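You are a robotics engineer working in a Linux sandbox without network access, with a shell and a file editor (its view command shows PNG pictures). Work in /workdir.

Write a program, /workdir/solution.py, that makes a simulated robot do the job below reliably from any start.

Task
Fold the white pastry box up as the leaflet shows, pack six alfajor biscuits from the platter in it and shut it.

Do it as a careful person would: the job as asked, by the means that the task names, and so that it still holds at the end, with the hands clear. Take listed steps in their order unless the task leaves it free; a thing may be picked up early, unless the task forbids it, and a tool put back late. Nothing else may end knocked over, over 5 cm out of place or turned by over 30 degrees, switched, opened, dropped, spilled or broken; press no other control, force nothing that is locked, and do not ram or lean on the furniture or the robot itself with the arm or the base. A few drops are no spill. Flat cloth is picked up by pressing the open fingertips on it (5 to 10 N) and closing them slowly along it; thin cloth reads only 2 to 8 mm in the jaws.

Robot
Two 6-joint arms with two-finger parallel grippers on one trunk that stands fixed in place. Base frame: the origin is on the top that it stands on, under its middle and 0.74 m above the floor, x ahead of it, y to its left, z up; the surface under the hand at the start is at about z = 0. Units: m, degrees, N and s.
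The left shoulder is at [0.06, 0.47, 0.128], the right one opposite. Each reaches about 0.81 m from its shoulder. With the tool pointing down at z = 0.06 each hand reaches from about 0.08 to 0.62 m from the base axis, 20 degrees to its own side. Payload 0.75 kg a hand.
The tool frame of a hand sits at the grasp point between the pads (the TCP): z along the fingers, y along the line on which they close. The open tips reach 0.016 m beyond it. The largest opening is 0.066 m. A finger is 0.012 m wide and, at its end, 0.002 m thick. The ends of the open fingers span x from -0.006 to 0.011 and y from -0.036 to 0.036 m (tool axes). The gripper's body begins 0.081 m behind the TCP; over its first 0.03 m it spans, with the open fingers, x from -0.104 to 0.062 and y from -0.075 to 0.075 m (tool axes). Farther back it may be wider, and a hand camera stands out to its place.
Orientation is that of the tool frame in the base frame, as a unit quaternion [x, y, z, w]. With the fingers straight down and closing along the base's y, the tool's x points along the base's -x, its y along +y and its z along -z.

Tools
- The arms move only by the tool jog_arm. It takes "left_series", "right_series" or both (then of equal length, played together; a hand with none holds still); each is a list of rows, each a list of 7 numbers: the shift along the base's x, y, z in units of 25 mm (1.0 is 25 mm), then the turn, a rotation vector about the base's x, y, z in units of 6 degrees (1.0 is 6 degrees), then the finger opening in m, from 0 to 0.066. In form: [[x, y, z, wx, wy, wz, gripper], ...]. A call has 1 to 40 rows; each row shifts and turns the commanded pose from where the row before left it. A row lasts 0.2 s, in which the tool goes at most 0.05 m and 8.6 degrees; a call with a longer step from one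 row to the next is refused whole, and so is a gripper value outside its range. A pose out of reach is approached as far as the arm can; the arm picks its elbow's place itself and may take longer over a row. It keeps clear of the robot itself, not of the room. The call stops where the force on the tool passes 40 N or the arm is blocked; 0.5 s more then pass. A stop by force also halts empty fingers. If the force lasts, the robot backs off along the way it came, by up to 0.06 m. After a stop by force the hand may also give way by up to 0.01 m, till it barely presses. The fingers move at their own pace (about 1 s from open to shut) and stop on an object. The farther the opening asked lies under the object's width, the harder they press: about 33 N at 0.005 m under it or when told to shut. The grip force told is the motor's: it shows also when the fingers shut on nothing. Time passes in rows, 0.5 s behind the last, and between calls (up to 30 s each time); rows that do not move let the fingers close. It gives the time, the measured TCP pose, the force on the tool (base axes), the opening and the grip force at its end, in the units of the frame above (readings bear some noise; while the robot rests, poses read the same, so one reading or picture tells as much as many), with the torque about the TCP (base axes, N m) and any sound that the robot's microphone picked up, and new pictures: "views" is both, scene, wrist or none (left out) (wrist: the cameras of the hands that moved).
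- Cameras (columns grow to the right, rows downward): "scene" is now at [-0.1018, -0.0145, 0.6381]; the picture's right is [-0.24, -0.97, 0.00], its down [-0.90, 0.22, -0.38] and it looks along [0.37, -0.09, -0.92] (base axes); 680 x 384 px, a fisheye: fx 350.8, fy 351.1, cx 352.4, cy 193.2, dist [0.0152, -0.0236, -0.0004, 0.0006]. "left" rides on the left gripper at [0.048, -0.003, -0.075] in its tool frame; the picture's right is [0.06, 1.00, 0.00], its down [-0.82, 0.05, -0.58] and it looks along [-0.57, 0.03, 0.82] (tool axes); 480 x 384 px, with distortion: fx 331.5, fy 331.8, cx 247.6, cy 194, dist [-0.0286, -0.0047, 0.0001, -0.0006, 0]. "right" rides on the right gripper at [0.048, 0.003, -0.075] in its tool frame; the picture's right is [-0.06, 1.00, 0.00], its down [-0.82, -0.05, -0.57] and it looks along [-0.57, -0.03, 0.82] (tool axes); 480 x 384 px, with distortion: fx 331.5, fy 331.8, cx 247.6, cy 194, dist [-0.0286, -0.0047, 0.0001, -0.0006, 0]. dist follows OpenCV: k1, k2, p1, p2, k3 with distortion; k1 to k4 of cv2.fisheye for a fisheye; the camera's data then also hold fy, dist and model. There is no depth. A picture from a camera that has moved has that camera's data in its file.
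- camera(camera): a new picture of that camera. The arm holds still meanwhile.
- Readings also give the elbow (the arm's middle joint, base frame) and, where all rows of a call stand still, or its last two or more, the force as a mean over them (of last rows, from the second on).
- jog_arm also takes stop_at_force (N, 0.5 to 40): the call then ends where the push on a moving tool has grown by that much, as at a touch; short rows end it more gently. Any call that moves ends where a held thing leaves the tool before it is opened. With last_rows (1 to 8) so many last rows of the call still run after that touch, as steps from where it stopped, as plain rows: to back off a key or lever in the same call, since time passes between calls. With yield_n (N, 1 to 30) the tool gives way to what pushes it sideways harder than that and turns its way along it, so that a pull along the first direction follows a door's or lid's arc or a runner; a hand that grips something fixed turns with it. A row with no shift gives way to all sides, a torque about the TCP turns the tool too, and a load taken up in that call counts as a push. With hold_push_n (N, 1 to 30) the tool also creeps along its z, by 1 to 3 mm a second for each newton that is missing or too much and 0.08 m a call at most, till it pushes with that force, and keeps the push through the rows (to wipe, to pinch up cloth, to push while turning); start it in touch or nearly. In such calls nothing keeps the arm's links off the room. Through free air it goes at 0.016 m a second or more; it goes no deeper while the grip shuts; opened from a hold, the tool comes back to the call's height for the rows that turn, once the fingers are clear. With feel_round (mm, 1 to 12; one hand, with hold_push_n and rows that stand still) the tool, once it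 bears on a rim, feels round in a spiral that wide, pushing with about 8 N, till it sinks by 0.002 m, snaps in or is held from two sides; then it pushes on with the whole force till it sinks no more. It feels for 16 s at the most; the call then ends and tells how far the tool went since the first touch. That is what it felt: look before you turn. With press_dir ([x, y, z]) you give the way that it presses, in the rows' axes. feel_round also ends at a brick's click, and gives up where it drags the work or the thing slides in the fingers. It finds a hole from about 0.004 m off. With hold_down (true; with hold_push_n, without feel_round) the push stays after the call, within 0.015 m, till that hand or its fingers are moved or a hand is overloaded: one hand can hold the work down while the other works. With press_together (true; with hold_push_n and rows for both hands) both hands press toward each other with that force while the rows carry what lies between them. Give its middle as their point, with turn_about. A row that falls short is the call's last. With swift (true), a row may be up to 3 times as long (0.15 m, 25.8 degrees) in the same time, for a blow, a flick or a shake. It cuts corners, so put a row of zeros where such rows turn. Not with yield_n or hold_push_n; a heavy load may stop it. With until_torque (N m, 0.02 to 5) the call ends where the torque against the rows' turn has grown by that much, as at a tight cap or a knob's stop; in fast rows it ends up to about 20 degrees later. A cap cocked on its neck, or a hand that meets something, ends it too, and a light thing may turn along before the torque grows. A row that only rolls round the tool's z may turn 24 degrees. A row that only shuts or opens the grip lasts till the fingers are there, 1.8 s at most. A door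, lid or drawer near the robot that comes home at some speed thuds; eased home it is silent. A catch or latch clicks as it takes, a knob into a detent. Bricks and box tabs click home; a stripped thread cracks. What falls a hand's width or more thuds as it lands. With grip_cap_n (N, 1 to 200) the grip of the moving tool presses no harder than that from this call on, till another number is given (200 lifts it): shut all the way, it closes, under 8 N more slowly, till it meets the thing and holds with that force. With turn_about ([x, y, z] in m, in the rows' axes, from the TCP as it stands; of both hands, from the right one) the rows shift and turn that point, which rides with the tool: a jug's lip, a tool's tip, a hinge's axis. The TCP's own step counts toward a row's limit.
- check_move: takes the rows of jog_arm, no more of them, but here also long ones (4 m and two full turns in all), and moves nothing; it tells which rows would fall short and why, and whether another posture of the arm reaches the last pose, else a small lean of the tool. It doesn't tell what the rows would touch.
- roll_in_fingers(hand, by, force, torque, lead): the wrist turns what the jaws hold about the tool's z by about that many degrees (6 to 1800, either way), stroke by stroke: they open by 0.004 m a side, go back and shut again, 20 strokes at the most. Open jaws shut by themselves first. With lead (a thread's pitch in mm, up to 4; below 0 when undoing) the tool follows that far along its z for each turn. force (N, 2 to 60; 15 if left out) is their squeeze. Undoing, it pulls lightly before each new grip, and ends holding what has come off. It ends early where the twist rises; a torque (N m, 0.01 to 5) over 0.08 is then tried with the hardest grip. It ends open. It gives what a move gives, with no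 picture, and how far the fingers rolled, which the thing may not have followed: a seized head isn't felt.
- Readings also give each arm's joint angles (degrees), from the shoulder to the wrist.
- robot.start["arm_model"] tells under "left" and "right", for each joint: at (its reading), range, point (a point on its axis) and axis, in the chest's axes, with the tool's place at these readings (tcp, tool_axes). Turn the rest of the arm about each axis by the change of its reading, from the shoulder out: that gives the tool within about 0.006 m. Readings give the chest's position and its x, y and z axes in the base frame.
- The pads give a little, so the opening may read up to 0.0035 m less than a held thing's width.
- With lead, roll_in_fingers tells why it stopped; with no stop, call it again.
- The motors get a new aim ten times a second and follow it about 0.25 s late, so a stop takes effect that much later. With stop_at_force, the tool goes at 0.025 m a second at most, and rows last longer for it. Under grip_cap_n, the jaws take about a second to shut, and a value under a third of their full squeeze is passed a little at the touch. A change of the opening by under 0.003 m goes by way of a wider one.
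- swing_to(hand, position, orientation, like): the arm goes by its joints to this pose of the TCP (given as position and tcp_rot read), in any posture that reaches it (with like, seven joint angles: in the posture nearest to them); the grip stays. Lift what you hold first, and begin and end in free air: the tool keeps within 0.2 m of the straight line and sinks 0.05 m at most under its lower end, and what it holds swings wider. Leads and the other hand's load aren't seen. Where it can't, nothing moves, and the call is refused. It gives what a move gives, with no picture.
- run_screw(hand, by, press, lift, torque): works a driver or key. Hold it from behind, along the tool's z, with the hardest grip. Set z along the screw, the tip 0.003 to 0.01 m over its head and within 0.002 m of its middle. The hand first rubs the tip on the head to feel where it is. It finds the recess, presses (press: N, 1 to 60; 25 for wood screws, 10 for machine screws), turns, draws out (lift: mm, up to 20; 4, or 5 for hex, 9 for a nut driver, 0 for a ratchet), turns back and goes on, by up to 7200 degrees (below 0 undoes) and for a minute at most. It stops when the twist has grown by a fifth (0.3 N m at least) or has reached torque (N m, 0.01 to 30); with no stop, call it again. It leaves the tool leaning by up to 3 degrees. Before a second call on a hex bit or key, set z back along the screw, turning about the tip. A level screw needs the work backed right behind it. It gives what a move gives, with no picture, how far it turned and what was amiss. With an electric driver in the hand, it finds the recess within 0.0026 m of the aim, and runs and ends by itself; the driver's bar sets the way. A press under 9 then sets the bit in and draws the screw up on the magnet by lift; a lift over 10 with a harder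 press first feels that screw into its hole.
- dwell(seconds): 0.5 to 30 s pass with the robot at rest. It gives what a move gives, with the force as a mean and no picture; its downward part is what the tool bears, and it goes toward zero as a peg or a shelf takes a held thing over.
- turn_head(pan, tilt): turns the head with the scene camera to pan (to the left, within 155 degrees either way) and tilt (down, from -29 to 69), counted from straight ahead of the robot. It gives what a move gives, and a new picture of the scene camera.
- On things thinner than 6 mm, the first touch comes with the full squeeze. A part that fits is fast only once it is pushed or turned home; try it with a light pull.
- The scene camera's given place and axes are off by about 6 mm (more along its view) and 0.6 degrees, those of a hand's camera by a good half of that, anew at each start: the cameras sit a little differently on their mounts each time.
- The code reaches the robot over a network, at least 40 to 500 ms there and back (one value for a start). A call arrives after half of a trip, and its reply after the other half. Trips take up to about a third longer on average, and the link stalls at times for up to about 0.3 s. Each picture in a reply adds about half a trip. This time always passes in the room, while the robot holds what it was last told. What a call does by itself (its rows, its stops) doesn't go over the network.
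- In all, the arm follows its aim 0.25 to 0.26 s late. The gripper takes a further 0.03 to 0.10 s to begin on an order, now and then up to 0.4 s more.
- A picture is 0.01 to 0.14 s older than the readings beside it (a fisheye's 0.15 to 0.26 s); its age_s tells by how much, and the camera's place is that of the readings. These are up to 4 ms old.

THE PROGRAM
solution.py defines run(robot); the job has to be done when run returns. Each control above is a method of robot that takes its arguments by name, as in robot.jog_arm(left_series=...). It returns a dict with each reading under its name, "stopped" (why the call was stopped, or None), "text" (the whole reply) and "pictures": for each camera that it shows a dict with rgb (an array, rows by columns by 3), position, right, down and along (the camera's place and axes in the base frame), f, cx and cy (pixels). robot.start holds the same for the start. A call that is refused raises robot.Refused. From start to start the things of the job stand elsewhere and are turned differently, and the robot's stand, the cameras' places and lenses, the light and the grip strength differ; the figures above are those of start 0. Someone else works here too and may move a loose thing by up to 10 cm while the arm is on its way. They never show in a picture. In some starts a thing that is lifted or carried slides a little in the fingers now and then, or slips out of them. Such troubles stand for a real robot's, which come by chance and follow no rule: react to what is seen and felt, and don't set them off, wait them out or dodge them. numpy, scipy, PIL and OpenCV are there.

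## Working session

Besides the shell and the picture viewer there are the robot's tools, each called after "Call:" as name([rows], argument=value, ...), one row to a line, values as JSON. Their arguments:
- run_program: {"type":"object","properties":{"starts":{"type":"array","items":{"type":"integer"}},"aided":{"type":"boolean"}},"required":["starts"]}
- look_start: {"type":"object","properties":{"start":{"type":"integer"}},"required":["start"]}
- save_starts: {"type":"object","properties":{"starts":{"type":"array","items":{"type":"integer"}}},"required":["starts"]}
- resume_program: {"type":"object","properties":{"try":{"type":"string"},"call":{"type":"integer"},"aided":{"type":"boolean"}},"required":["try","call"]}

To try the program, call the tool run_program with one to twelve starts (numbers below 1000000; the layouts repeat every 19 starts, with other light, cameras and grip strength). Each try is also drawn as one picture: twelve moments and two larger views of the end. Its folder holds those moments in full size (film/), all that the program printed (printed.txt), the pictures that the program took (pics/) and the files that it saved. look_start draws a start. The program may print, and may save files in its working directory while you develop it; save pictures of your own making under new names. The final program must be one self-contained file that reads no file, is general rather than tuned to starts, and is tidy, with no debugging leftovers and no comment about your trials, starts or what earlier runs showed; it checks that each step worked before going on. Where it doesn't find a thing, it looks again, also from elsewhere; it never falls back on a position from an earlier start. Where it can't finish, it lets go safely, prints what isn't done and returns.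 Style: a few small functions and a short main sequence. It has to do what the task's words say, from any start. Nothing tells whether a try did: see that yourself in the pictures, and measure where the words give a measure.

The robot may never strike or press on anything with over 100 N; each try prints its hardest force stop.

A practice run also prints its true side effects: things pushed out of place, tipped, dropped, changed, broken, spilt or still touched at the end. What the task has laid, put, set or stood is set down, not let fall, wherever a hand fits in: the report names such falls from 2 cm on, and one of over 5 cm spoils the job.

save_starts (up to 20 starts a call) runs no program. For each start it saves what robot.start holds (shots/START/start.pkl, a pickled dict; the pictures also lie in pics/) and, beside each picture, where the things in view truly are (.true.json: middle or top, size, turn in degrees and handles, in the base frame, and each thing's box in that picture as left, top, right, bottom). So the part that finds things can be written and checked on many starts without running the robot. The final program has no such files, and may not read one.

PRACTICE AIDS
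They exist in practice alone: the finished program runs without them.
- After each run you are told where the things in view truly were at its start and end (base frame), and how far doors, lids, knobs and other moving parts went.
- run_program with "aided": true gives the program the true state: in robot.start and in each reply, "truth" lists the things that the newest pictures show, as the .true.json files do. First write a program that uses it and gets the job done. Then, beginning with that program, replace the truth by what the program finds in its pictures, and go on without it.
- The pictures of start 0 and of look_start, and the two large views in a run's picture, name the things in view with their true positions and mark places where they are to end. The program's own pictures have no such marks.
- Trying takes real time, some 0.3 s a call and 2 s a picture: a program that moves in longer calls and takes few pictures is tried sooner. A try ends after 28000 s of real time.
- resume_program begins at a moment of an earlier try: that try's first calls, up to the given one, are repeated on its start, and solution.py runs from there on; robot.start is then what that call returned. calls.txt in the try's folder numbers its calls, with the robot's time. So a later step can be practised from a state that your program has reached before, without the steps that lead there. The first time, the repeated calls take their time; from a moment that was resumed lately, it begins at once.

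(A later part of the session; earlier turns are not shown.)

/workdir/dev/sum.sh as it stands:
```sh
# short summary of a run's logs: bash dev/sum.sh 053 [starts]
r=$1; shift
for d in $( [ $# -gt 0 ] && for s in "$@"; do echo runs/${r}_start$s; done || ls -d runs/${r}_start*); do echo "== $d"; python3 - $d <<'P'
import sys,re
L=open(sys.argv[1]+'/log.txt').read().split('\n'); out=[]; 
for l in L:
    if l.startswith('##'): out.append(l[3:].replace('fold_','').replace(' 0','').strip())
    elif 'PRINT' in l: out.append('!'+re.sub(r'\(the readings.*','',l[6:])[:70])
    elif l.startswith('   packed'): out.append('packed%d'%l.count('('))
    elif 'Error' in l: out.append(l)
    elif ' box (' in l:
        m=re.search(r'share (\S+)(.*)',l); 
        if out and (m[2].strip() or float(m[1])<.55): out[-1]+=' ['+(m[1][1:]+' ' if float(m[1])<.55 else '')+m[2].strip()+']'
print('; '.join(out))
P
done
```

Call:
run_program(starts=[20,21,22,23,24,25,26,27,32,34,35,37], aided=true)

```text
start 20: the program ran to its end; ended at 1045 s after 373 calls; force stops 0; side effects: none; picture: runs/060_start20/film.png
truly, at the start (base frame, m): white pastry box middle [0.249, -0.073, 0.002], turned -173.0 degrees; alfajor biscuit middle [0.264, 0.237, 0.017], turned 57.0 degrees; white pastry box inside top [0.249, -0.074, 0.003], turned -173.0 degrees; alfajor biscuit middle [0.124, 0.145, 0.017], turned -153.0 degrees; alfajor biscuit middle [0.273, 0.164, 0.017], turned 7.0 degrees; alfajor biscuit middle [0.115, 0.219, 0.017], turned -103.0 degrees; alfajor biscuit middle [0.199, 0.154, 0.017], turned 107.0 degrees; alfajor biscuit middle [0.189, 0.228, 0.017], turned 157.0 degrees; white pastry box lid flap middle [0.28, -0.331, 0.002], turned to 0.0 degrees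 (shut 90.0, open 0.0); white pastry box left lid wing middle [0.373, -0.24, 0.002], turned to 0.0 degrees (shut 90.0, open 0.0); white pastry box lid middle [0.27, -0.25, 0.002], turned to -0.0 degrees (shut 90.0, open 0.0); platter middle [0.194, 0.191, 0.006], turned 97.0 degrees; white pastry box right lid wing middle [0.168, -0.265, 0.002], turned to 0.0 degrees (shut 90.0, open 0.0); white pastry box left back ear middle [0.373, -0.149, 0.002], turned to 0.0 degrees (shut 90.0, open 0.0); white pastry box back wall middle [0.26, -0.164, 0.002], turned to -0.0 degrees (shut 90.0, open 0.0); white pastry box inner wall middle [0.231, 0.074, 0.002], turned to -0.0 degrees (shut 90.0, open 0.0)
truly, at the end (base frame, m): white pastry box middle [0.235, -0.013, 0.002], turned -174.0 degrees; alfajor biscuit middle [0.29, -0.032, 0.012], turned 112.0 degrees; white pastry box inside top [0.235, -0.015, 0.003], turned -174.0 degrees; alfajor biscuit middle [0.185, -0.042, 0.012], turned 17.0 degrees; alfajor biscuit middle [0.285, 0.018, 0.012], turned -145.0 degrees; alfajor biscuit middle [0.18, 0.006, 0.012], turned 160.0 degrees; alfajor biscuit middle [0.239, -0.04, 0.012], turned 92.0 degrees; alfajor biscuit middle [0.235, 0.01, 0.012], turned -72.0 degrees; platter middle [0.194, 0.191, 0.006], turned 97.0 degrees; white pastry box wall top middle [0.228, 0.05, 0.052], turned to 82.3 degrees (shut 90.0, open 0.0); white pastry box front wall middle [0.228, 0.053, 0.027], turned to 89.5 degrees (shut 90.0, open 0.0); white pastry box inner wall middle [0.229, 0.046, 0.028], turned to 96.8 degrees (shut 90.0, open 0.0); white pastry box lid flap middle [0.229, 0.042, 0.025], turned to 84.4 degrees (shut 90.0, open 0.0); white pastry box left side middle [0.324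, -0.003, 0.027], turned to 89.8 degrees (shut 90.0, open 0.0); white pastry box back wall middle [0.242, -0.08, 0.027], turned to 87.7 degrees (shut 90.0, open 0.0); white pastry box lid middle [0.236, -0.02, 0.048], turned to 95.3 degrees (shut 90.0, open 0.0)
truly, parts that move: white pastry box lid flap turns from 90 (shut) to 0 (open) degrees: 0 at the start, 0 to 111.9 on the way, 84.4 at the end; white pastry box left lid wing turns from 90 (shut) to 0 (open) degrees: 0 at the start, 0 to 172 on the way, 92.3 at the end; white pastry box lid turns from 90 (shut) to 0 (open) degrees: -0 at the start, -0.1 to 95.4 on the way, 95.3 at the end; white pastry box right lid wing turns from 90 (shut) to 0 (open) degrees: 0 at the start, 0 to 172 on the way, 91.5 at the end; white pastry box left back ear turns from 90 (shut) to 0 (open) degrees: 0 at the start, -50.4 to 172 on the way, 89.4 at the end; white pastry box back wall turns from 90 (shut) to 0 (open) degrees: -0 at the start, -0.6 to 90.8 on the way, 87.7 at the end; white pastry box inner wall turns from 90 (shut) to 0 (open) degrees: -0 at the start, -0 to 109.3 on the way, 96.8 at the end; white pastry box right back ear turns from 90 (shut) to 0 (open) degrees: 0 at the start, -46.8 to 172 on the way, 89.4 at the end

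start 21: the program ran to its end; ended at 1025 s after 430 calls; force stops 1, the hardest at 40 N; side effects: none; picture: runs/060_start21/film.png
truly, at the start (base frame, m): white pastry box middle [0.185, -0.05, 0.002], turned 99.0 degrees; alfajor biscuit middle [0.154, 0.219, 0.017], turned -105.0 degrees; white pastry box inside top [0.184, -0.05, 0.003], turned 99.0 degrees; alfajor biscuit middle [0.304, 0.231, 0.017], turned 55.0 degrees; alfajor biscuit middle [0.16, 0.145, 0.017], turned -155.0 degrees; alfajor biscuit middle [0.235, 0.151, 0.017], turned 105.0 degrees; alfajor biscuit middle [0.31, 0.157, 0.017], turned 5.0 degrees; alfajor biscuit middle [0.229, 0.225, 0.017], turned 155.0 degrees; white pastry box left front ear middle [0.295, -0.147, 0.002], turned to -0.0 degrees (shut 90.0, open 0.0); platter middle [0.232, 0.188, 0.006], turned 95.0 degrees; white pastry box left side middle [0.204, -0.162, 0.002], turned to -0.0 degrees (shut 90.0, open 0.0)
truly, at the end (base frame, m): white pastry box middle [0.224, -0.018, 0.002], turned -173.0 degrees; alfajor biscuit middle [0.278, -0.037, 0.012], turned 110.0 degrees; white pastry box inside top [0.224, -0.02, 0.003], turned -173.0 degrees; alfajor biscuit middle [0.171, -0.047, 0.012], turned -149.0 degrees; alfajor biscuit middle [0.275, 0.014, 0.012], turned 12.0 degrees; alfajor biscuit middle [0.168, 0.0, 0.012], turned 159.0 degrees; alfajor biscuit middle [0.224, -0.043, 0.012], turned -61.0 degrees; alfajor biscuit middle [0.219, 0.006, 0.012], turned 86.0 degrees; platter middle [0.232, 0.188, 0.006], turned 95.0 degrees; white pastry box wall top middle [0.216, 0.045, 0.052], turned to 83.3 degrees (shut 90.0, open 0.0); white pastry box front wall middle [0.215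, 0.048, 0.027], turned to 89.5 degrees (shut 90.0, open 0.0); white pastry box inner wall middle [0.216, 0.042, 0.028], turned to 97.1 degrees (shut 90.0, open 0.0); white pastry box left side middle [0.312, -0.007, 0.027], turned to 89.6 degrees (shut 90.0, open 0.0); white pastry box lid middle [0.224, -0.023, 0.048], turned to 93.6 degrees (shut 90.0, open 0.0); white pastry box back wall middle [0.232, -0.084, 0.027], turned to 89.5 degrees (shut 90.0, open 0.0); white pastry box left back ear middle [0.292, -0.073, 0.027], turned to 89.6 degrees (shut 90.0, open 0.0)
truly, parts that move: white pastry box left front ear turns from 90 (shut) to 0 (open) degrees: -0 at the start, -45.7 to 168.2 on the way, 89.6 at the end; white pastry box left side turns from 90 (shut) to 0 (open) degrees: -0 at the start, -0.1 to 152 on the way, 89.6 at the end; white pastry box right front ear turns from 90 (shut) to 0 (open) degrees: -0 at the start, -69.4 to 171.5 on the way, 89.6 at the end; white pastry box right side turns from 90 (shut) to 0 (open) degrees: -0 at the start, -0 to 158.8 on the way, 89.6 at the end; white pastry box left back ear turns from 90 (shut) to 0 (open) degrees: 0 at the start, -45.7 to 172 on the way, 89.6 at the end; white pastry box inner wall turns from 90 (shut) to 0 (open) degrees: -0 at the start, -0 to 109.5 on the way, 97.1 at the end; white pastry box wall top turns from 90 (shut) to 0 (open) degrees: -0 at the start, -0.1 to 98 on the way, 83.3 at the end; white pastry box front wall turns from 90 (shut) to 0 (open) degrees: -0 at the start, -0.1 to 91.2 on the way, 89.5 at the end

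start 22: the program ran to its end; ended at 840 s after 358 calls; force stops 2, the hardest at 55 N; side effects: none; picture: runs/060_start22/film.png
truly, at the start (base frame, m): white pastry box middle [0.153, -0.173, 0.002], turned 161.0 degrees; alfajor biscuit middle [0.109, 0.113, 0.017], turned -148.0 degrees; white pastry box inside top [0.153, -0.175, 0.003], turned 161.0 degrees; alfajor biscuit middle [0.167, 0.201, 0.017], turned 162.0 degrees; alfajor biscuit middle [0.182, 0.128, 0.017], turned 112.0 degrees; alfajor biscuit middle [0.094, 0.185, 0.017], turned -98.0 degrees; alfajor biscuit middle [0.256, 0.144, 0.017], turned 12.0 degrees; alfajor biscuit middle [0.241, 0.216, 0.017], turned 62.0 degrees; white pastry box left front ear middle [0.291, -0.122, 0.002], turned to -0.0 degrees (shut 90.0, open 0.0); white pastry box inner wall middle [0.201, -0.033, 0.002], turned to -0.0 degrees (shut 90.0, open 0.0); white pastry box wall top middle [0.192, -0.059, 0.002], turned to -0.0 degrees (shut 90.0, open 0.0); white pastry box front wall middle [0.183, -0.086, 0.002], turned to -0.0 degrees (shut 90.0, open 0.0); white pastry box left side middle [0.261, -0.21, 0.002], turned to -0.0 degrees (shut 90.0, open 0.0); platter middle [0.175, 0.164, 0.006], turned 102.0 degrees; white pastry box left back ear middle [0.232, -0.296, 0.002], turned to 0.0 degrees (shut 90.0, open 0.0); white pastry box right front ear middle [0.075, -0.049, 0.002], turned to -0.0 degrees (shut 90.0, open 0.0)
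truly, at the end (base frame, m): white pastry box middle [0.233, -0.008, 0.002], turned -174.0 degrees; alfajor biscuit middle [0.288, -0.027, 0.012], turned 117.0 degrees; white pastry box inside top [0.234, -0.01, 0.003], turned -174.0 degrees; alfajor biscuit middle [0.185, -0.036, 0.012], turned 15.0 degrees; alfajor biscuit middle [0.284, 0.023, 0.012], turned -138.0 degrees; alfajor biscuit middle [0.178, 0.011, 0.012], turned 167.0 degrees; alfajor biscuit middle [0.238, -0.035, 0.012], turned 96.0 degrees; alfajor biscuit middle [0.233, 0.015, 0.012], turned -68.0 degrees; platter middle [0.175, 0.164, 0.006], turned 102.0 degrees; white pastry box wall top middle [0.226, 0.055, 0.052], turned to 82.5 degrees (shut 90.0, open 0.0); white pastry box front wall middle [0.226, 0.058, 0.027], turned to 89.5 degrees (shut 90.0, open 0.0); white pastry box inner wall middle [0.227, 0.051, 0.028], turned to 97.8 degrees (shut 90.0, open 0.0); white pastry box lid flap middle [0.227, 0.047, 0.024], turned to 82.9 degrees (shut 90.0, open 0.0); white pastry box left side middle [0.322, 0.002, 0.027], turned to 89.8 degrees (shut 90.0, open 0.0); white pastry box lid middle [0.234, -0.015, 0.048], turned to 95.4 degrees (shut 90.0, open 0.0); white pastry box back wall middle [0.241, -0.076, 0.027], turned to 87.7 degrees (shut 90.0, open 0.0)
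truly, parts that move: white pastry box left front ear turns from 90 (shut) to 0 (open) degrees: -0 at the start, -43.5 to 165.6 on the way, 84 at the end; white pastry box inner wall turns from 90 (shut) to 0 (open) degrees: -0 at the start, -0 to 108.9 on the way, 97.8 at the end; white pastry box wall top turns from 90 (shut) to 0 (open) degrees: -0 at the start, -0.1 to 98 on the way, 82.5 at the end; white pastry box front wall turns from 90 (shut) to 0 (open) degrees: -0 at the start, -0.1 to 91.3 on the way, 89.5 at the end; white pastry box left side turns from 90 (shut) to 0 (open) degrees: -0 at the start, -0 to 151.4 on the way, 89.8 at the end; white pastry box left back ear turns from 90 (shut) to 0 (open) degrees: 0 at the start, -43.4 to 172 on the way, 89.5 at the end; white pastry box right front ear turns from 90 (shut) to 0 (open) degrees: -0 at the start, -50.5 to 169.5 on the way, 89.6 at the end; white pastry box left lid wing turns from 90 (shut) to 0 (open) degrees: 0 at the start, 0 to 172 on the way, 90.2 at the end

start 23: the program ran to its end; ended at 1008 s after 388 calls; force stops 0; side effects: none; picture: runs/060_start23/film.png
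truly, at the start (base frame, m): white pastry box middle [0.165, -0.12, 0.002], turned 79.0 degrees; alfajor biscuit middle [0.172, 0.21, 0.017], turned 141.0 degrees; white pastry box inside top [0.163, -0.119, 0.003], turned 79.0 degrees; alfajor biscuit middle [0.246, 0.198, 0.017], turned 41.0 degrees; alfajor biscuit middle [0.097, 0.221, 0.017], turned -119.0 degrees; alfajor biscuit middle [0.234, 0.125, 0.017], turned -9.0 degrees; alfajor biscuit middle [0.086, 0.148, 0.017], turned -169.0 degrees; alfajor biscuit middle [0.16, 0.136, 0.017], turned 91.0 degrees; white pastry box left front ear middle [0.234, -0.249, 0.002], turned to -0.0 degrees (shut 90.0, open 0.0); platter middle [0.166, 0.173, 0.006], turned 81.0 degrees; white pastry box inner wall middle [0.31, -0.148, 0.002], turned to -0.0 degrees (shut 90.0, open 0.0); white pastry box wall top middle [0.283, -0.142, 0.002], turned to -0.0 degrees (shut 90.0, open 0.0); white pastry box left side middle [0.143, -0.232, 0.002], turned to -0.0 degrees (shut 90.0, open 0.0); white pastry box front wall middle [0.255, -0.137, 0.002], turned to -0.0 degrees (shut 90.0, open 0.0)
truly, at the end (base frame, m): white pastry box middle [0.238, -0.015, 0.002], turned -173.0 degrees; alfajor biscuit middle [0.291, -0.035, 0.012], turned -3.0 degrees; white pastry box inside top [0.238, -0.017, 0.003], turned -173.0 degrees; alfajor biscuit middle [0.185, -0.047, 0.012], turned 97.0 degrees; alfajor biscuit middle [0.288, 0.013, 0.012], turned 47.0 degrees; alfajor biscuit middle [0.181, 0.004, 0.012], turned -163.0 degrees; alfajor biscuit middle [0.239, -0.042, 0.012], turned 179.0 degrees; alfajor biscuit middle [0.236, 0.008, 0.012], turned -88.0 degrees; platter middle [0.166, 0.173, 0.006], turned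 81.0 degrees; white pastry box wall top middle [0.231, 0.048, 0.052], turned to 82.5 degrees (shut 90.0, open 0.0); white pastry box front wall middle [0.23, 0.051, 0.027], turned to 89.5 degrees (shut 90.0, open 0.0); white pastry box inner wall middle [0.231, 0.044, 0.028], turned to 96.6 degrees (shut 90.0, open 0.0); white pastry box lid flap middle [0.231, 0.04, 0.024], turned to 84.9 degrees (shut 90.0, open 0.0); white pastry box left side middle [0.326, -0.005, 0.027], turned to 89.7 degrees (shut 90.0, open 0.0); white pastry box back wall middle [0.246, -0.082, 0.027], turned to 88.1 degrees (shut 90.0, open 0.0); white pastry box lid middle [0.239, -0.022, 0.048], turned to 94.9 degrees (shut 90.0, open 0.0)
truly, parts that move: white pastry box left front ear turns from 90 (shut) to 0 (open) degrees: -0 at the start, -57.6 to 166.6 on the way, 89.6 at the end; white pastry box inner wall turns from 90 (shut) to 0 (open) degrees: -0 at the start, -0 to 109.2 on the way, 96.6 at the end; white pastry box wall top turns from 90 (shut) to 0 (open) degrees: -0 at the start, -0.3 to 98 on the way, 82.5 at the end; white pastry box left side turns from 90 (shut) to 0 (open) degrees: -0 at the start, -0.1 to 155.4 on the way, 89.7 at the end; white pastry box front wall turns from 90 (shut) to 0 (open) degrees: -0 at the start, -0.1 to 91.3 on the way, 89.5 at the end; white pastry box left back ear turns from 90 (shut) to 0 (open) degrees: 0 at the start, -57.5 to 172 on the way, 89.5 at the end; white pastry box right side turns from 90 (shut) to 0 (open) degrees: -0 at the start, -0 to 149.8 on the way, 89.8 at the end; white pastry box right front ear turns from 90 (shut) to 0 (open) degrees: -0 at the start, -37.3 to 170.4 on the way, 89.6 at the end

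start 24: the program ran to its end; ended at 852 s after 360 calls; force stops 0; side effects: none; picture: runs/060_start24/film.png
truly, at the start (base frame, m): white pastry box middle [0.212, -0.137, 0.002], turned 97.0 degrees; alfajor biscuit middle [0.157, 0.129, 0.017], turned 76.0 degrees; white pastry box inside top [0.21, -0.137, 0.003], turned 97.0 degrees; alfajor biscuit middle [0.256, 0.166, 0.017], turned 26.0 degrees; alfajor biscuit middle [0.187, 0.197, 0.017], turned 126.0 degrees; alfajor biscuit middle [0.089, 0.159, 0.017], turned 176.0 degrees; alfajor biscuit middle [0.119, 0.227, 0.017], turned -134.0 degrees; alfajor biscuit middle [0.226, 0.099, 0.017], turned -24.0 degrees; white pastry box right front ear middle [0.29, -0.013, 0.002], turned to -0.0 degrees (shut 90.0, open 0.0); white pastry box right side middle [0.198, -0.024, 0.002], turned to -0.0 degrees (shut 90.0, open 0.0); white pastry box front wall middle [0.303, -0.126, 0.002], turned to -0.0 degrees (shut 90.0, open 0.0); white pastry box wall top middle [0.331, -0.123, 0.002], turned to -0.0 degrees (shut 90.0, open 0.0); white pastry box inner wall middle [0.359, -0.12, 0.002], turned to -0.0 degrees (shut 90.0, open 0.0); white pastry box right back ear middle [0.108, -0.035, 0.002], turned to 0.0 degrees (shut 90.0, open 0.0); white pastry box back wall middle [0.12, -0.148, 0.002], turned to -0.0 degrees (shut 90.0, open 0.0); white pastry box left front ear middle [0.317, -0.24, 0.002], turned to -0.0 degrees (shut 90.0, open 0.0)
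truly, at the end (base frame, m): white pastry box middle [0.227, -0.04, 0.002], turned -173.0 degrees; alfajor biscuit middle [0.282, -0.061, 0.012], turned -18.0 degrees; white pastry box inside top [0.228, -0.042, 0.003], turned -173.0 degrees; alfajor biscuit middle [0.18, -0.07, 0.012], turned 83.0 degrees; alfajor biscuit middle [0.281, -0.012, 0.012], turned 32.0 degrees; alfajor biscuit middle [0.174, -0.024, 0.012], turned 130.0 degrees; alfajor biscuit middle [0.234, -0.067, 0.012], turned -148.0 degrees; alfajor biscuit middle [0.226, -0.018, 0.012], turned -103.0 degrees; platter middle [0.172, 0.163, 0.006], turned 66.0 degrees; white pastry box wall top middle [0.22, 0.023, 0.052], turned to 81.5 degrees (shut 90.0, open 0.0); white pastry box front wall middle [0.219, 0.026, 0.027], turned to 89.5 degrees (shut 90.0, open 0.0); white pastry box back wall middle [0.235, -0.107, 0.027], turned to 88.5 degrees (shut 90.0, open 0.0); white pastry box inner wall middle [0.22, 0.019, 0.028], turned to 97.7 degrees (shut 90.0, open 0.0); white pastry box lid flap middle [0.221, 0.015, 0.024], turned to 85.2 degrees (shut 90.0, open 0.0); white pastry box left back ear middle [0.296, -0.096, 0.027], turned to 89.5 degrees (shut 90.0, open 0.0); white pastry box right back ear middle [0.174, -0.11, 0.027], turned to 89.5 degrees (shut 90.0, open 0.0)
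truly, parts that move: white pastry box right front ear turns from 90 (shut) to 0 (open) degrees: -0 at the start, -69.5 to 168.9 on the way, 89.6 at the end; white pastry box right side turns from 90 (shut) to 0 (open) degrees: -0 at the start, -0.1 to 158.6 on the way, 89.7 at the end; white pastry box front wall turns from 90 (shut) to 0 (open) degrees: -0 at the start, -0.2 to 91.2 on the way, 89.5 at the end; white pastry box wall top turns from 90 (shut) to 0 (open) degrees: -0 at the start, -0.2 to 98.3 on the way, 81.5 at the end; white pastry box inner wall turns from 90 (shut) to 0 (open) degrees: -0 at the start, -0 to 109.5 on the way, 97.7 at the end; white pastry box right back ear turns from 90 (shut) to 0 (open) degrees: 0 at the start, -69.5 to 172 on the way, 89.5 at the end; white pastry box back wall turns from 90 (shut) to 0 (open) degrees: -0 at the start, -0.2 to 90.5 on the way, 88.5 at the end; white pastry box left front ear turns from 90 (shut) to 0 (open) degrees: -0 at the start, -42.6 to 166.4 on the way, 84.5 at the end

start 25: the program ran to its end; ended at 869 s after 377 calls; force stops 0; side effects: none; picture: runs/060_start25/film.png
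truly, at the start (base frame, m): white pastry box middle [0.26, -0.06, 0.002], turned 117.0 degrees; alfajor biscuit middle [0.189, 0.231, 0.017], turned 148.0 degrees; white pastry box inside top [0.258, -0.061, 0.003], turned 117.0 degrees; alfajor biscuit middle [0.112, 0.16, 0.017], turned -162.0 degrees; alfajor biscuit middle [0.264, 0.229, 0.017], turned 48.0 degrees; alfajor biscuit middle [0.187, 0.157, 0.017], turned 98.0 degrees; alfajor biscuit middle [0.262, 0.155, 0.017], turned -2.0 degrees; alfajor biscuit middle [0.114, 0.234, 0.017], turned -112.0 degrees; white pastry box left back ear middle [0.23, -0.203, 0.002], turned to 0.0 degrees (shut 90.0, open 0.0); white pastry box left side middle [0.311, -0.162, 0.002], turned to -0.0 degrees (shut 90.0, open 0.0); white pastry box left lid wing middle [0.144, -0.234, 0.002], turned to 0.0 degrees (shut 90.0, open 0.0); white pastry box left front ear middle [0.394, -0.12, 0.002], turned to -0.0 degrees (shut 90.0, open 0.0); platter middle [0.188, 0.194, 0.006], turned 88.0 degrees
truly, at the end (base frame, m): white pastry box middle [0.232, -0.016, 0.002], turned -172.0 degrees; alfajor biscuit middle [0.286, -0.034, 0.012], turned 4.0 degrees; white pastry box inside top [0.232, -0.017, 0.003], turned -172.0 degrees; alfajor biscuit middle [0.179, -0.05, 0.012], turned 107.0 degrees; alfajor biscuit middle [0.279, 0.017, 0.012], turned -154.0 degrees; alfajor biscuit middle [0.174, -0.002, 0.012], turned 54.0 degrees; alfajor biscuit middle [0.231, -0.04, 0.012], turned -179.0 degrees; alfajor biscuit middle [0.226, 0.009, 0.012], turned -80.0 degrees; platter middle [0.188, 0.194, 0.006], turned 88.0 degrees; white pastry box wall top middle [0.223, 0.047, 0.052], turned to 81.9 degrees (shut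 90.0, open 0.0); white pastry box front wall middle [0.222, 0.051, 0.027], turned to 89.5 degrees (shut 90.0, open 0.0); white pastry box inner wall middle [0.223, 0.044, 0.028], turned to 98.0 degrees (shut 90.0, open 0.0); white pastry box lid flap middle [0.224, 0.039, 0.024], turned to 83.5 degrees (shut 90.0, open 0.0); white pastry box left side middle [0.32, -0.003, 0.027], turned to 90.2 degrees (shut 90.0, open 0.0); white pastry box back wall middle [0.241, -0.082, 0.027], turned to 87.8 degrees (shut 90.0, open 0.0); white pastry box left lid wing middle [0.316, -0.009, 0.029], turned to 90.0 degrees (shut 90.0, open 0.0)
truly, parts that move: white pastry box left back ear turns from 90 (shut) to 0 (open) degrees: 0 at the start, -40.8 to 172 on the way, 89.6 at the end; white pastry box left side turns from 90 (shut) to 0 (open) degrees: -0 at the start, -0.1 to 150.7 on the way, 90.2 at the end; white pastry box left lid wing turns from 90 (shut) to 0 (open) degrees: 0 at the start, 0 to 172 on the way, 90 at the end; white pastry box left front ear turns from 90 (shut) to 0 (open) degrees: -0 at the start, -40.9 to 167.2 on the way, 84.9 at the end; white pastry box right front ear turns from 90 (shut) to 0 (open) degrees: -0 at the start, -70.1 to 169.8 on the way, 89.6 at the end; white pastry box right side turns from 90 (shut) to 0 (open) degrees: -0 at the start, -0 to 159 on the way, 89.8 at the end; white pastry box back wall turns from 90 (shut) to 0 (open) degrees: -0 at the start, -0.5 to 90.5 on the way, 87.8 at the end; white pastry box front wall turns from 90 (shut) to 0 (open) degrees: -0 at the start, -0.1 to 91.2 on the way, 89.5 at the end

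start 26: the program ran to its end; ended at 963 s after 401 calls; force stops 0; side effects: none; picture: runs/060_start26/film.png
truly, at the start (base frame, m): white pastry box middle [0.213, -0.088, 0.002], turned 65.0 degrees; alfajor biscuit middle [0.264, 0.184, 0.017], turned -2.0 degrees; white pastry box inside top [0.212, -0.088, 0.003], turned 65.0 degrees; alfajor biscuit middle [0.189, 0.186, 0.017], turned 98.0 degrees; alfajor biscuit middle [0.117, 0.263, 0.017], turned -112.0 degrees; alfajor biscuit middle [0.267, 0.258, 0.017], turned 48.0 degrees; alfajor biscuit middle [0.114, 0.189, 0.017], turned -162.0 degrees; alfajor biscuit middle [0.192, 0.26, 0.017], turned 148.0 degrees; white pastry box left front ear middle [0.249, -0.231, 0.002], turned to -0.0 degrees (shut 90.0, open 0.0); platter middle [0.19, 0.223, 0.006], turned 88.0 degrees; white pastry box inner wall middle [0.347, -0.151, 0.002], turned to -0.0 degrees (shut 90.0, open 0.0); white pastry box wall top middle [0.322, -0.139, 0.002], turned to -0.0 degrees (shut 90.0, open 0.0); white pastry box front wall middle [0.296, -0.127, 0.002], turned to -0.0 degrees (shut 90.0, open 0.0); white pastry box left side middle [0.165, -0.192, 0.002], turned to -0.0 degrees (shut 90.0, open 0.0)
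truly, at the end (base frame, m): white pastry box middle [0.237, -0.02, 0.002], turned -172.0 degrees; alfajor biscuit middle [0.291, -0.04, 0.012], turned 4.0 degrees; white pastry box inside top [0.237, -0.022, 0.003], turned -172.0 degrees; alfajor biscuit middle [0.187, -0.052, 0.012], turned 105.0 degrees; alfajor biscuit middle [0.287, 0.011, 0.012], turned -154.0 degrees; alfajor biscuit middle [0.182, -0.002, 0.012], turned 55.0 degrees; alfajor biscuit middle [0.242, -0.048, 0.012], turned -176.0 degrees; alfajor biscuit middle [0.236, 0.0, 0.012], turned -81.0 degrees; platter middle [0.19, 0.223, 0.006], turned 88.0 degrees; white pastry box wall top middle [0.228, 0.043, 0.052], turned to 80.7 degrees (shut 90.0, open 0.0); white pastry box front wall middle [0.228, 0.046, 0.027], turned to 89.5 degrees (shut 90.0, open 0.0); white pastry box inner wall middle [0.229, 0.039, 0.028], turned to 98.4 degrees (shut 90.0, open 0.0); white pastry box lid flap middle [0.23, 0.035, 0.024], turned to 84.6 degrees (shut 90.0, open 0.0); white pastry box back wall middle [0.246, -0.087, 0.027], turned to 87.9 degrees (shut 90.0, open 0.0); white pastry box left side middle [0.325, -0.008, 0.027], turned to 89.8 degrees (shut 90.0, open 0.0); white pastry box left back ear middle [0.306, -0.075, 0.027], turned to 89.7 degrees (shut 90.0, open 0.0)
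truly, parts that move: white pastry box left front ear turns from 90 (shut) to 0 (open) degrees: -0 at the start, -52.5 to 164.6 on the way, 83.6 at the end; white pastry box inner wall turns from 90 (shut) to 0 (open) degrees: -0 at the start, -0 to 109.4 on the way, 98.4 at the end; white pastry box wall top turns from 90 (shut) to 0 (open) degrees: -0 at the start, -0.1 to 98.2 on the way, 80.7 at the end; white pastry box front wall turns from 90 (shut) to 0 (open) degrees: -0 at the start, -0.1 to 91.1 on the way, 89.5 at the end; white pastry box left side turns from 90 (shut) to 0 (open) degrees: -0 at the start, -0.1 to 153.7 on the way, 89.8 at the end; white pastry box right back ear turns from 90 (shut) to 0 (open) degrees: 0 at the start, -69 to 171.1 on the way, 89.5 at the end; white pastry box right side turns from 90 (shut) to 0 (open) degrees: -0 at the start, -0.1 to 158.9 on the way, 89.7 at the end; white pastry box right front ear turns from 90 (shut) to 0 (open) degrees: -0 at the start, -69 to 171.3 on the way, 89.6 at the end

start 27: the program ran to its end; ended at 1081 s after 419 calls; force stops 1, the hardest at 54 N; side effects: none; picture: runs/060_start27/film.png
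truly, at the start (base frame, m): white pastry box middle [0.231, -0.151, 0.002], turned -145.0 degrees; alfajor biscuit middle [0.283, 0.246, 0.017], turned 43.0 degrees; white pastry box inside top [0.232, -0.153, 0.003], turned -145.0 degrees; alfajor biscuit middle [0.199, 0.182, 0.017], turned 93.0 degrees; alfajor biscuit middle [0.125, 0.191, 0.017], turned -167.0 degrees; alfajor biscuit middle [0.209, 0.255, 0.017], turned 143.0 degrees; alfajor biscuit middle [0.135, 0.265, 0.017], turned -117.0 degrees; alfajor biscuit middle [0.274, 0.172, 0.017], turned -7.0 degrees; white pastry box lid flap middle [0.382, -0.363, 0.002], turned to 0.0 degrees (shut 90.0, open 0.0); white pastry box right lid wing middle [0.252, -0.359, 0.002], turned to 0.0 degrees (shut 90.0, open 0.0); white pastry box lid middle [0.335, -0.297, 0.002], turned to -0.0 degrees (shut 90.0, open 0.0); white pastry box left lid wing middle [0.42, -0.239, 0.002], turned to 0.0 degrees (shut 90.0, open 0.0); white pastry box back wall middle [0.285, -0.226, 0.002], turned to -0.0 degrees (shut 90.0, open 0.0); white pastry box right back ear middle [0.191, -0.292, 0.002], turned to 0.0 degrees (shut 90.0, open 0.0); white pastry box left back ear middle [0.377, -0.16, 0.002], turned to 0.0 degrees (shut 90.0, open 0.0); platter middle [0.204, 0.219, 0.006], turned 83.0 degrees
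truly, at the end (base frame, m): white pastry box middle [0.233, -0.009, 0.002], turned -175.0 degrees; alfajor biscuit middle [0.288, -0.026, 0.012], turned -3.0 degrees; white pastry box inside top [0.234, -0.011, 0.003], turned -175.0 degrees; alfajor biscuit middle [0.181, -0.037, 0.012], turned 98.0 degrees; alfajor biscuit middle [0.282, 0.025, 0.012], turned -162.0 degrees; alfajor biscuit middle [0.178, 0.016, 0.012], turned 55.0 degrees; alfajor biscuit middle [0.235, -0.032, 0.012], turned 178.0 degrees; alfajor biscuit middle [0.233, 0.014, 0.012], turned -88.0 degrees; platter middle [0.204, 0.219, 0.006], turned 83.0 degrees; white pastry box wall top middle [0.228, 0.054, 0.052], turned to 80.7 degrees (shut 90.0, open 0.0); white pastry box front wall middle [0.227, 0.057, 0.027], turned to 89.5 degrees (shut 90.0, open 0.0); white pastry box inner wall middle [0.228, 0.05, 0.028], turned to 98.4 degrees (shut 90.0, open 0.0); white pastry box left side middle [0.322, -0.001, 0.027], turned to 89.8 degrees (shut 90.0, open 0.0); white pastry box lid middle [0.234, -0.016, 0.048], turned to 95.3 degrees (shut 90.0, open 0.0); white pastry box back wall middle [0.24, -0.077, 0.027], turned to 87.8 degrees (shut 90.0, open 0.0); white pastry box left back ear middle [0.3, -0.067, 0.027], turned to 89.5 degrees (shut 90.0, open 0.0)
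truly, parts that move: white pastry box lid flap turns from 90 (shut) to 0 (open) degrees: 0 at the start, 0 to 104.6 on the way, 87 at the end; white pastry box right lid wing turns from 90 (shut) to 0 (open) degrees: 0 at the start, 0 to 172 on the way, 90.7 at the end; white pastry box lid turns from 90 (shut) to 0 (open) degrees: -0 at the start, -0.1 to 95.3 on the way, 95.3 at the end; white pastry box left lid wing turns from 90 (shut) to 0 (open) degrees: 0 at the start, 0 to 172 on the way, 91.3 at the end; white pastry box back wall turns from 90 (shut) to 0 (open) degrees: -0 at the start, -0.2 to 90.5 on the way, 87.8 at the end; white pastry box right back ear turns from 90 (shut) to 0 (open) degrees: 0 at the start, -50.4 to 172 on the way, 89.5 at the end; white pastry box left back ear turns from 90 (shut) to 0 (open) degrees: 0 at the start, -52.4 to 172 on the way, 89.5 at the end; white pastry box right side turns from 90 (shut) to 0 (open) degrees: -0 at the start, -0 to 153.4 on the way, 89.8 at the end

start 32: the program ran to its end; ended at 480 s after 189 calls; force stops 0; side effects: none; picture: runs/060_start32/film.png
truly, at the start (base frame, m): white pastry box middle [0.158, 0.119, 0.002], turned -115.0 degrees; alfajor biscuit middle [0.219, -0.205, 0.017], turned 58.0 degrees; white pastry box inside top [0.16, 0.118, 0.003], turned -115.0 degrees; alfajor biscuit middle [0.235, -0.133, 0.017], turned 8.0 degrees; alfajor biscuit middle [0.161, -0.117, 0.017], turned -92.0 degrees; alfajor biscuit middle [0.146, -0.189, 0.017], turned -42.0 degrees; alfajor biscuit middle [0.072, -0.173, 0.017], turned -142.0 degrees; alfajor biscuit middle [0.088, -0.101, 0.017], turned 168.0 degrees; white pastry box left back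 ear middle [0.29, 0.184, 0.002], turned to 0.0 degrees (shut 90.0, open 0.0); white pastry box left side middle [0.207, 0.223, 0.002], turned to -0.0 degrees (shut 90.0, open 0.0); white pastry box left lid wing middle [0.366, 0.135, 0.002], turned to 0.0 degrees (shut 90.0, open 0.0); white pastry box left front ear middle [0.123, 0.262, 0.002], turned to -0.0 degrees (shut 90.0, open 0.0); platter middle [0.153, -0.153, 0.006], turned -102.0 degrees; white pastry box right lid wing middle [0.279, -0.051, 0.002], turned to 0.0 degrees (shut 90.0, open 0.0); pastry box leaflet middle [0.552, 0.065, 0.133], turned -76.0 degrees
truly, at the end (base frame, m): white pastry box middle [0.245, 0.137, 0.002], turned 0.0 degrees; alfajor biscuit middle [0.219, -0.205, 0.017], turned 58.0 degrees; white pastry box inside top [0.245, 0.138, 0.003], turned 0.0 degrees; alfajor biscuit middle [0.235, -0.133, 0.017], turned 8.0 degrees; alfajor biscuit middle [0.161, -0.117, 0.017], turned -92.0 degrees; alfajor biscuit middle [0.146, -0.189, 0.017], turned -42.0 degrees; alfajor biscuit middle [0.072, -0.173, 0.017], turned -142.0 degrees; alfajor biscuit middle [0.088, -0.101, 0.017], turned 168.0 degrees; white pastry box lid flap middle [0.247, 0.397, 0.002], turned to 0.3 degrees (shut 90.0, open 0.0); white pastry box lid middle [0.247, 0.315, 0.002], turned to -0.0 degrees (shut 90.0, open 0.0); white pastry box right lid wing middle [0.35, 0.317, 0.002], turned to 0.3 degrees (shut 90.0, open 0.0); white pastry box right back ear middle [0.312, 0.201, 0.032], turned to 87.0 degrees (shut 90.0, open 0.0); white pastry box back wall middle [0.246, 0.228, 0.002], turned to 0.0 degrees (shut 90.0, open 0.0); white pastry box left lid wing middle [0.144, 0.318, 0.002], turned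 to 0.2 degrees (shut 90.0, open 0.0); platter middle [0.153, -0.153, 0.006], turned -102.0 degrees; white pastry box left back ear middle [0.18, 0.196, 0.031], turned to 99.4 degrees (shut 90.0, open 0.0)
truly, parts that move: white pastry box left back ear turns from 90 (shut) to 0 (open) degrees: 0 at the start, -50.9 to 172 on the way, 99.4 at the end; white pastry box left side turns from 90 (shut) to 0 (open) degrees: -0 at the start, -0 to 153.5 on the way, 79.7 at the end; white pastry box left lid wing turns from 90 (shut) to 0 (open) degrees: 0 at the start, 0 to 0.2 on the way, 0.2 at the end; white pastry box left front ear turns from 90 (shut) to 0 (open) degrees: -0 at the start, -51 to 0.2 on the way, -26.4 at the end; white pastry box right lid wing turns from 90 (shut) to 0 (open) degrees: 0 at the start, 0 to 0.4 on the way, 0.3 at the end; white pastry box back wall turns from 90 (shut) to 0 (open) degrees: -0 at the start, -0.1 to 0.1 on the way, 0 at the end; white pastry box lid turns from 90 (shut) to 0 (open) degrees: -0 at the start, -0 to 0.1 on the way, -0 at the end; white pastry box front wall turns from 90 (shut) to 0 (open) degrees: -0 at the start, -0 to 0.2 on the way, 0.1 at the end

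start 34: the program ran to its end; ended at 853 s after 366 calls; force stops 0; side effects: none; picture: runs/060_start34/film.png
truly, at the start (base frame, m): white pastry box middle [0.237, -0.077, 0.002], turned -177.0 degrees; alfajor biscuit middle [0.142, 0.279, 0.017], turned -115.0 degrees; white pastry box inside top [0.237, -0.079, 0.003], turned -177.0 degrees; alfajor biscuit middle [0.291, 0.267, 0.017], turned 45.0 degrees; alfajor biscuit middle [0.211, 0.199, 0.017], turned 95.0 degrees; alfajor biscuit middle [0.285, 0.193, 0.017], turned -5.0 degrees; alfajor biscuit middle [0.136, 0.205, 0.017], turned -165.0 degrees; alfajor biscuit middle [0.217, 0.273, 0.017], turned 145.0 degrees; white pastry box lid flap middle [0.249, -0.337, 0.002], turned to 0.0 degrees (shut 90.0, open 0.0); white pastry box left lid wing middle [0.348, -0.254, 0.002], turned to 0.0 degrees (shut 90.0, open 0.0); white pastry box lid middle [0.245, -0.256, 0.002], turned to -0.0 degrees (shut 90.0, open 0.0); platter middle [0.214, 0.236, 0.006], turned 85.0 degrees; white pastry box left back ear middle [0.355, -0.164, 0.002], turned to 0.0 degrees (shut 90.0, open 0.0); white pastry box right lid wing middle [0.142, -0.263, 0.002], turned to 0.0 degrees (shut 90.0, open 0.0); white pastry box back wall middle [0.241, -0.169, 0.002], turned to -0.0 degrees (shut 90.0, open 0.0); white pastry box right back ear middle [0.127, -0.174, 0.002], turned to 0.0 degrees (shut 90.0, open 0.0)
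truly, at the end (base frame, m): white pastry box middle [0.236, -0.017, 0.002], turned -173.0 degrees; alfajor biscuit middle [0.291, -0.035, 0.012], turned 103.0 degrees; white pastry box inside top [0.236, -0.019, 0.003], turned -173.0 degrees; alfajor biscuit middle [0.186, -0.047, 0.012], turned -7.0 degrees; alfajor biscuit middle [0.284, 0.015, 0.012], turned -156.0 degrees; alfajor biscuit middle [0.18, 0.001, 0.012], turned 52.0 degrees; alfajor biscuit middle [0.238, -0.043, 0.012], turned -177.0 degrees; alfajor biscuit middle [0.233, 0.006, 0.012], turned -82.0 degrees; platter middle [0.214, 0.236, 0.006], turned 85.0 degrees; white pastry box wall top middle [0.228, 0.046, 0.052], turned to 84.8 degrees (shut 90.0, open 0.0); white pastry box front wall middle [0.228, 0.049, 0.027], turned to 89.4 degrees (shut 90.0, open 0.0); white pastry box inner wall middle [0.229, 0.042, 0.028], turned to 94.4 degrees (shut 90.0, open 0.0); white pastry box lid flap middle [0.229, 0.037, 0.024], turned to 84.5 degrees (shut 90.0, open 0.0); white pastry box left side middle [0.324, -0.007, 0.027], turned to 89.7 degrees (shut 90.0, open 0.0); white pastry box back wall middle [0.244, -0.084, 0.027], turned to 87.9 degrees (shut 90.0, open 0.0); white pastry box lid middle [0.237, -0.024, 0.048], turned to 95.2 degrees (shut 90.0, open 0.0)
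truly, parts that move: white pastry box lid flap turns from 90 (shut) to 0 (open) degrees: 0 at the start, 0 to 104.3 on the way, 84.5 at the end; white pastry box left lid wing turns from 90 (shut) to 0 (open) degrees: 0 at the start, 0 to 172 on the way, 90.1 at the end; white pastry box lid turns from 90 (shut) to 0 (open) degrees: -0 at the start, -0 to 95.2 on the way, 95.2 at the end; white pastry box left back ear turns from 90 (shut) to 0 (open) degrees: 0 at the start, -55.1 to 172 on the way, 89.5 at the end; white pastry box right lid wing turns from 90 (shut) to 0 (open) degrees: 0 at the start, 0 to 172 on the way, 90.1 at the end; white pastry box back wall turns from 90 (shut) to 0 (open) degrees: -0 at the start, -0.5 to 90.5 on the way, 87.9 at the end; white pastry box right back ear turns from 90 (shut) to 0 (open) degrees: 0 at the start, -70.3 to 172 on the way, 89.7 at the end; white pastry box inner wall turns from 90 (shut) to 0 (open) degrees: -0 at the start, -0 to 108.9 on the way, 94.4 at the end

start 35: the program ran to its end; ended at 1002 s after 419 calls; force stops 1, the hardest at 40 N; side effects: none; picture: runs/060_start35/film.png
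truly, at the start (base frame, m): white pastry box middle [0.237, -0.117, 0.002], turned 83.0 degrees; alfajor biscuit middle [0.339, 0.098, 0.017], turned -2.0 degrees; white pastry box inside top [0.235, -0.116, 0.003], turned 83.0 degrees; alfajor biscuit middle [0.342, 0.172, 0.017], turned 48.0 degrees; alfajor biscuit middle [0.189, 0.104, 0.017], turned -162.0 degrees; alfajor biscuit middle [0.192, 0.178, 0.017], turned -112.0 degrees; alfajor biscuit middle [0.267, 0.175, 0.017], turned 148.0 degrees; alfajor biscuit middle [0.264, 0.101, 0.017], turned 98.0 degrees; white pastry box right front ear middle [0.343, -0.014, 0.002], turned to -0.0 degrees (shut 90.0, open 0.0); white pastry box front wall middle [0.328, -0.128, 0.002], turned to -0.0 degrees (shut 90.0, open 0.0); white pastry box wall top middle [0.356, -0.131, 0.002], turned to -0.0 degrees (shut 90.0, open 0.0); white pastry box inner wall middle [0.384, -0.134, 0.002], turned to -0.0 degrees (shut 90.0, open 0.0); white pastry box right side middle [0.251, -0.003, 0.002], turned to -0.0 degrees (shut 90.0, open 0.0); platter middle [0.266, 0.138, 0.006], turned 88.0 degrees; white pastry box left front ear middle [0.315, -0.241, 0.002], turned to -0.0 degrees (shut 90.0, open 0.0); white pastry box right back ear middle [0.16, 0.008, 0.002], turned to 0.0 degrees (shut 90.0, open 0.0)
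truly, at the end (base frame, m): white pastry box middle [0.225, -0.025, 0.002], turned -175.0 degrees; alfajor biscuit middle [0.279, -0.046, 0.012], turned 103.0 degrees; white pastry box inside top [0.225, -0.027, 0.003], turned -175.0 degrees; alfajor biscuit middle [0.174, -0.054, 0.012], turned -162.0 degrees; alfajor biscuit middle [0.277, 0.003, 0.012], turned 4.0 degrees; alfajor biscuit middle [0.17, -0.006, 0.012], turned 153.0 degrees; alfajor biscuit middle [0.225, -0.051, 0.012], turned -70.0 degrees; alfajor biscuit middle [0.222, -0.003, 0.012], turned 78.0 degrees; platter middle [0.266, 0.138, 0.006], turned 88.0 degrees; white pastry box wall top middle [0.219, 0.038, 0.052], turned to 80.9 degrees (shut 90.0, open 0.0); white pastry box front wall middle [0.218, 0.041, 0.027], turned to 89.5 degrees (shut 90.0, open 0.0); white pastry box inner wall middle [0.219, 0.034, 0.028], turned to 98.2 degrees (shut 90.0, open 0.0); white pastry box lid flap middle [0.219, 0.03, 0.024], turned to 84.8 degrees (shut 90.0, open 0.0); white pastry box back wall middle [0.231, -0.093, 0.027], turned to 88.1 degrees (shut 90.0, open 0.0); white pastry box left back ear middle [0.291, -0.083, 0.027], turned to 89.5 degrees (shut 90.0, open 0.0); white pastry box right back ear middle [0.17, -0.094, 0.027], turned to 89.5 degrees (shut 90.0, open 0.0)
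truly, parts that move: white pastry box right front ear turns from 90 (shut) to 0 (open) degrees: -0 at the start, -64.8 to 169.6 on the way, 89.6 at the end; white pastry box front wall turns from 90 (shut) to 0 (open) degrees: -0 at the start, -0.1 to 91.3 on the way, 89.5 at the end; white pastry box wall top turns from 90 (shut) to 0 (open) degrees: -0 at the start, -0.3 to 97.1 on the way, 80.9 at the end; white pastry box inner wall turns from 90 (shut) to 0 (open) degrees: -0 at the start, -0 to 109.6 on the way, 98.2 at the end; white pastry box right side turns from 90 (shut) to 0 (open) degrees: -0 at the start, -0 to 157.7 on the way, 89.7 at the end; white pastry box left front ear turns from 90 (shut) to 0 (open) degrees: -0 at the start, -49.8 to 168.9 on the way, 86 at the end; white pastry box right back ear turns from 90 (shut) to 0 (open) degrees: 0 at the start, -64.8 to 172 on the way, 89.5 at the end; white pastry box left side turns from 90 (shut) to 0 (open) degrees: -0 at the start, -0.1 to 153.2 on the way, 89.7 at the end

start 37: the program ran to its end; ended at 964 s after 407 calls; force stops 0; side effects: none; picture: runs/060_start37/film.png
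truly, at the start (base frame, m): white pastry box middle [0.145, 0.112, 0.002], turned -91.0 degrees; alfajor biscuit middle [0.14, -0.201, 0.017], turned -37.0 degrees; white pastry box inside top [0.147, 0.112, 0.003], turned -91.0 degrees; alfajor biscuit middle [0.223, -0.138, 0.017], turned 13.0 degrees; alfajor biscuit middle [0.149, -0.128, 0.017], turned -87.0 degrees; alfajor biscuit middle [0.075, -0.118, 0.017], turned 173.0 degrees; alfajor biscuit middle [0.214, -0.211, 0.017], turned 63.0 degrees; alfajor biscuit middle [0.065, -0.192, 0.017], turned -137.0 degrees; white pastry box left lid wing middle [0.329, 0.211, 0.002], turned to 0.0 degrees (shut 90.0, open 0.0); white pastry box left back ear middle [0.239, 0.224, 0.002], turned to 0.0 degrees (shut 90.0, open 0.0); white pastry box left side middle [0.148, 0.226, 0.002], turned to -0.0 degrees (shut 90.0, open 0.0)
truly, at the end (base frame, m): white pastry box middle [0.229, 0.02, 0.002], turned -8.0 degrees; platter middle [0.144, -0.165, 0.006], turned -97.0 degrees; white pastry box wall top middle [0.22, -0.042, 0.052], turned to 80.8 degrees (shut 90.0, open 0.0); white pastry box front wall middle [0.219, -0.046, 0.027], turned to 89.5 degrees (shut 90.0, open 0.0); white pastry box inner wall middle [0.22, -0.039, 0.028], turned to 98.3 degrees (shut 90.0, open 0.0); white pastry box right side middle [0.317, 0.008, 0.027], turned to 89.6 degrees (shut 90.0, open 0.0); white pastry box right lid wing middle [0.313, 0.012, 0.029], turned to 90.6 degrees (shut 90.0, open 0.0); white pastry box back wall middle [0.238, 0.087, 0.027], turned to 89.1 degrees (shut 90.0, open 0.0); white pastry box lid middle [0.23, 0.026, 0.048], turned to 93.9 degrees (shut 90.0, open 0.0); white pastry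 box right back ear middle [0.298, 0.075, 0.027], turned to 89.5 degrees (shut 90.0, open 0.0); white pastry box left back ear middle [0.177, 0.092, 0.027], turned to 89.5 degrees (shut 90.0, open 0.0); pastry box leaflet middle [0.552, -0.037, 0.133], turned -81.0 degrees; white pastry box left lid wing middle [0.145, 0.036, 0.029], turned to 89.4 degrees (shut 90.0, open 0.0); white pastry box left side middle [0.14, 0.033, 0.027], turned to 89.6 degrees (shut 90.0, open 0.0)
truly, parts that move: white pastry box left lid wing turns from 90 (shut) to 0 (open) degrees: 0 at the start, 0 to 172 on the way, 89.4 at the end; white pastry box left back ear turns from 90 (shut) to 0 (open) degrees: 0 at the start, -59.7 to 172 on the way, 89.5 at the end; white pastry box left side turns from 90 (shut) to 0 (open) degrees: -0 at the start, -0 to 156.2 on the way, 89.6 at the end; white pastry box back wall turns from 90 (shut) to 0 (open) degrees: -0 at the start, -0.6 to 90.5 on the way, 89.1 at the end; white pastry box lid turns from 90 (shut) to 0 (open) degrees: -0 at the start, -0.1 to 93.9 on the way, 93.9 at the end; white pastry box lid flap turns from 90 (shut) to 0 (open) degrees: 0 at the start, 0 to 112.8 on the way, 87.5 at the end; white pastry box left front ear turns from 90 (shut) to 0 (open) degrees: -0 at the start, -59.8 to 169.9 on the way, 89.6 at the end; white pastry box right back ear turns from 90 (shut) to 0 (open) degrees: 0 at the start, -71.2 to 171 on the way, 89.5 at the end
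```

```bash
cd /workdir; cp -r src /tmp/src_060; for s in 20 21 22 23 24 25 26 27 32 34 35 37; do echo "== $s: $(grep -c '^##' runs/060_start$s/log.txt) actions; $(grep '^##' runs/060_start$s/log.txt | grep -v ' 0$\|press_lid\|fill_beds\|carry\|drag' | sed 's/## //; s/fold_//' | tr '\n' ';') fill $(grep -c '## fill' runs/060_start$s/log.txt) $(grep PRINT runs/060_start$s/log.txt | cut -c7-90 | grep -v 'is folded, packed' | tr '\n' ';')"; done; bash dev/sum.sh 060 32
```

```text
== 20: 22 actions; flap 1; fill 1 
== 21: 27 actions; wing far 1;flap 1; fill 3 fold flap: stopped in row 1 (left hand): the force on the tool passed its limit at 4;fill beds: the biscuit is not in the fingers;fill beds: the biscuit is not in the fingers;
== 22: 21 actions; side near -1; fill 1 fold side: stopped in row 4 (left hand): the force on the tool passed its limit at 4;fold flap: stopped in row 5 (right hand): the force on the tool passed its limit at ;
== 23: 24 actions; side near 1;ear near back 1; fill 1 
== 24: 22 actions;  fill 1 
== 25: 22 actions; flap 1; fill 2 fill beds: the biscuit is no longer where it was;
== 26: 25 actions; side far 1;wing far 1; fill 1 
== 27: 26 actions;  fill 2 fold flap: stopped in row 5 (right hand): the force on the tool passed its limit at ;fill beds: the biscuit is no longer where it was;
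== 32: 13 actions; ear near back 1;ear near back 2;ear near back 3;ear near back 3;ear near back 3; fill 0 Stopped: the near back ear will not stay folded. Not done: folding the tray, folding;
== 34: 21 actions;  fill 2 fill beds: the biscuit is no longer where it was;
== 35: 27 actions; wing far 1;flap 1; fill 3 drag: stopped in row 10 (right hand): the force on the tool passed its limit at 40 N;fill beds: the biscuit is no longer where it was;fill beds: the biscuit is not in the fingers;
== 37: 24 actions; wing far 1; fill 2 fill beds: the biscuit is no longer where it was;
== runs/060_start32
drag; drag; drag; side far [FS 87/82 FFE -33/-24 FBE -33/-24]; carry; side near [NS 81/82 NFE -28/-27 NBE -28/-27]; ear far back [FS 84/79 FBE 87/87]; ear near back [NS 78/80 NBE 48/88]; ear near back 1 [NS 78/80 NBE 45/92]; ear near back 2 [NS 78/80 NBE 48/95]; ear near back 3 [NS 78/80 NBE 48/97]; ear near back 3 [NS 78/80 NBE 48/98]; ear near back 3 [NS 78/80 NBE 45/99]; !Stopped: the near back ear will not stay folded. Not done: folding the
```

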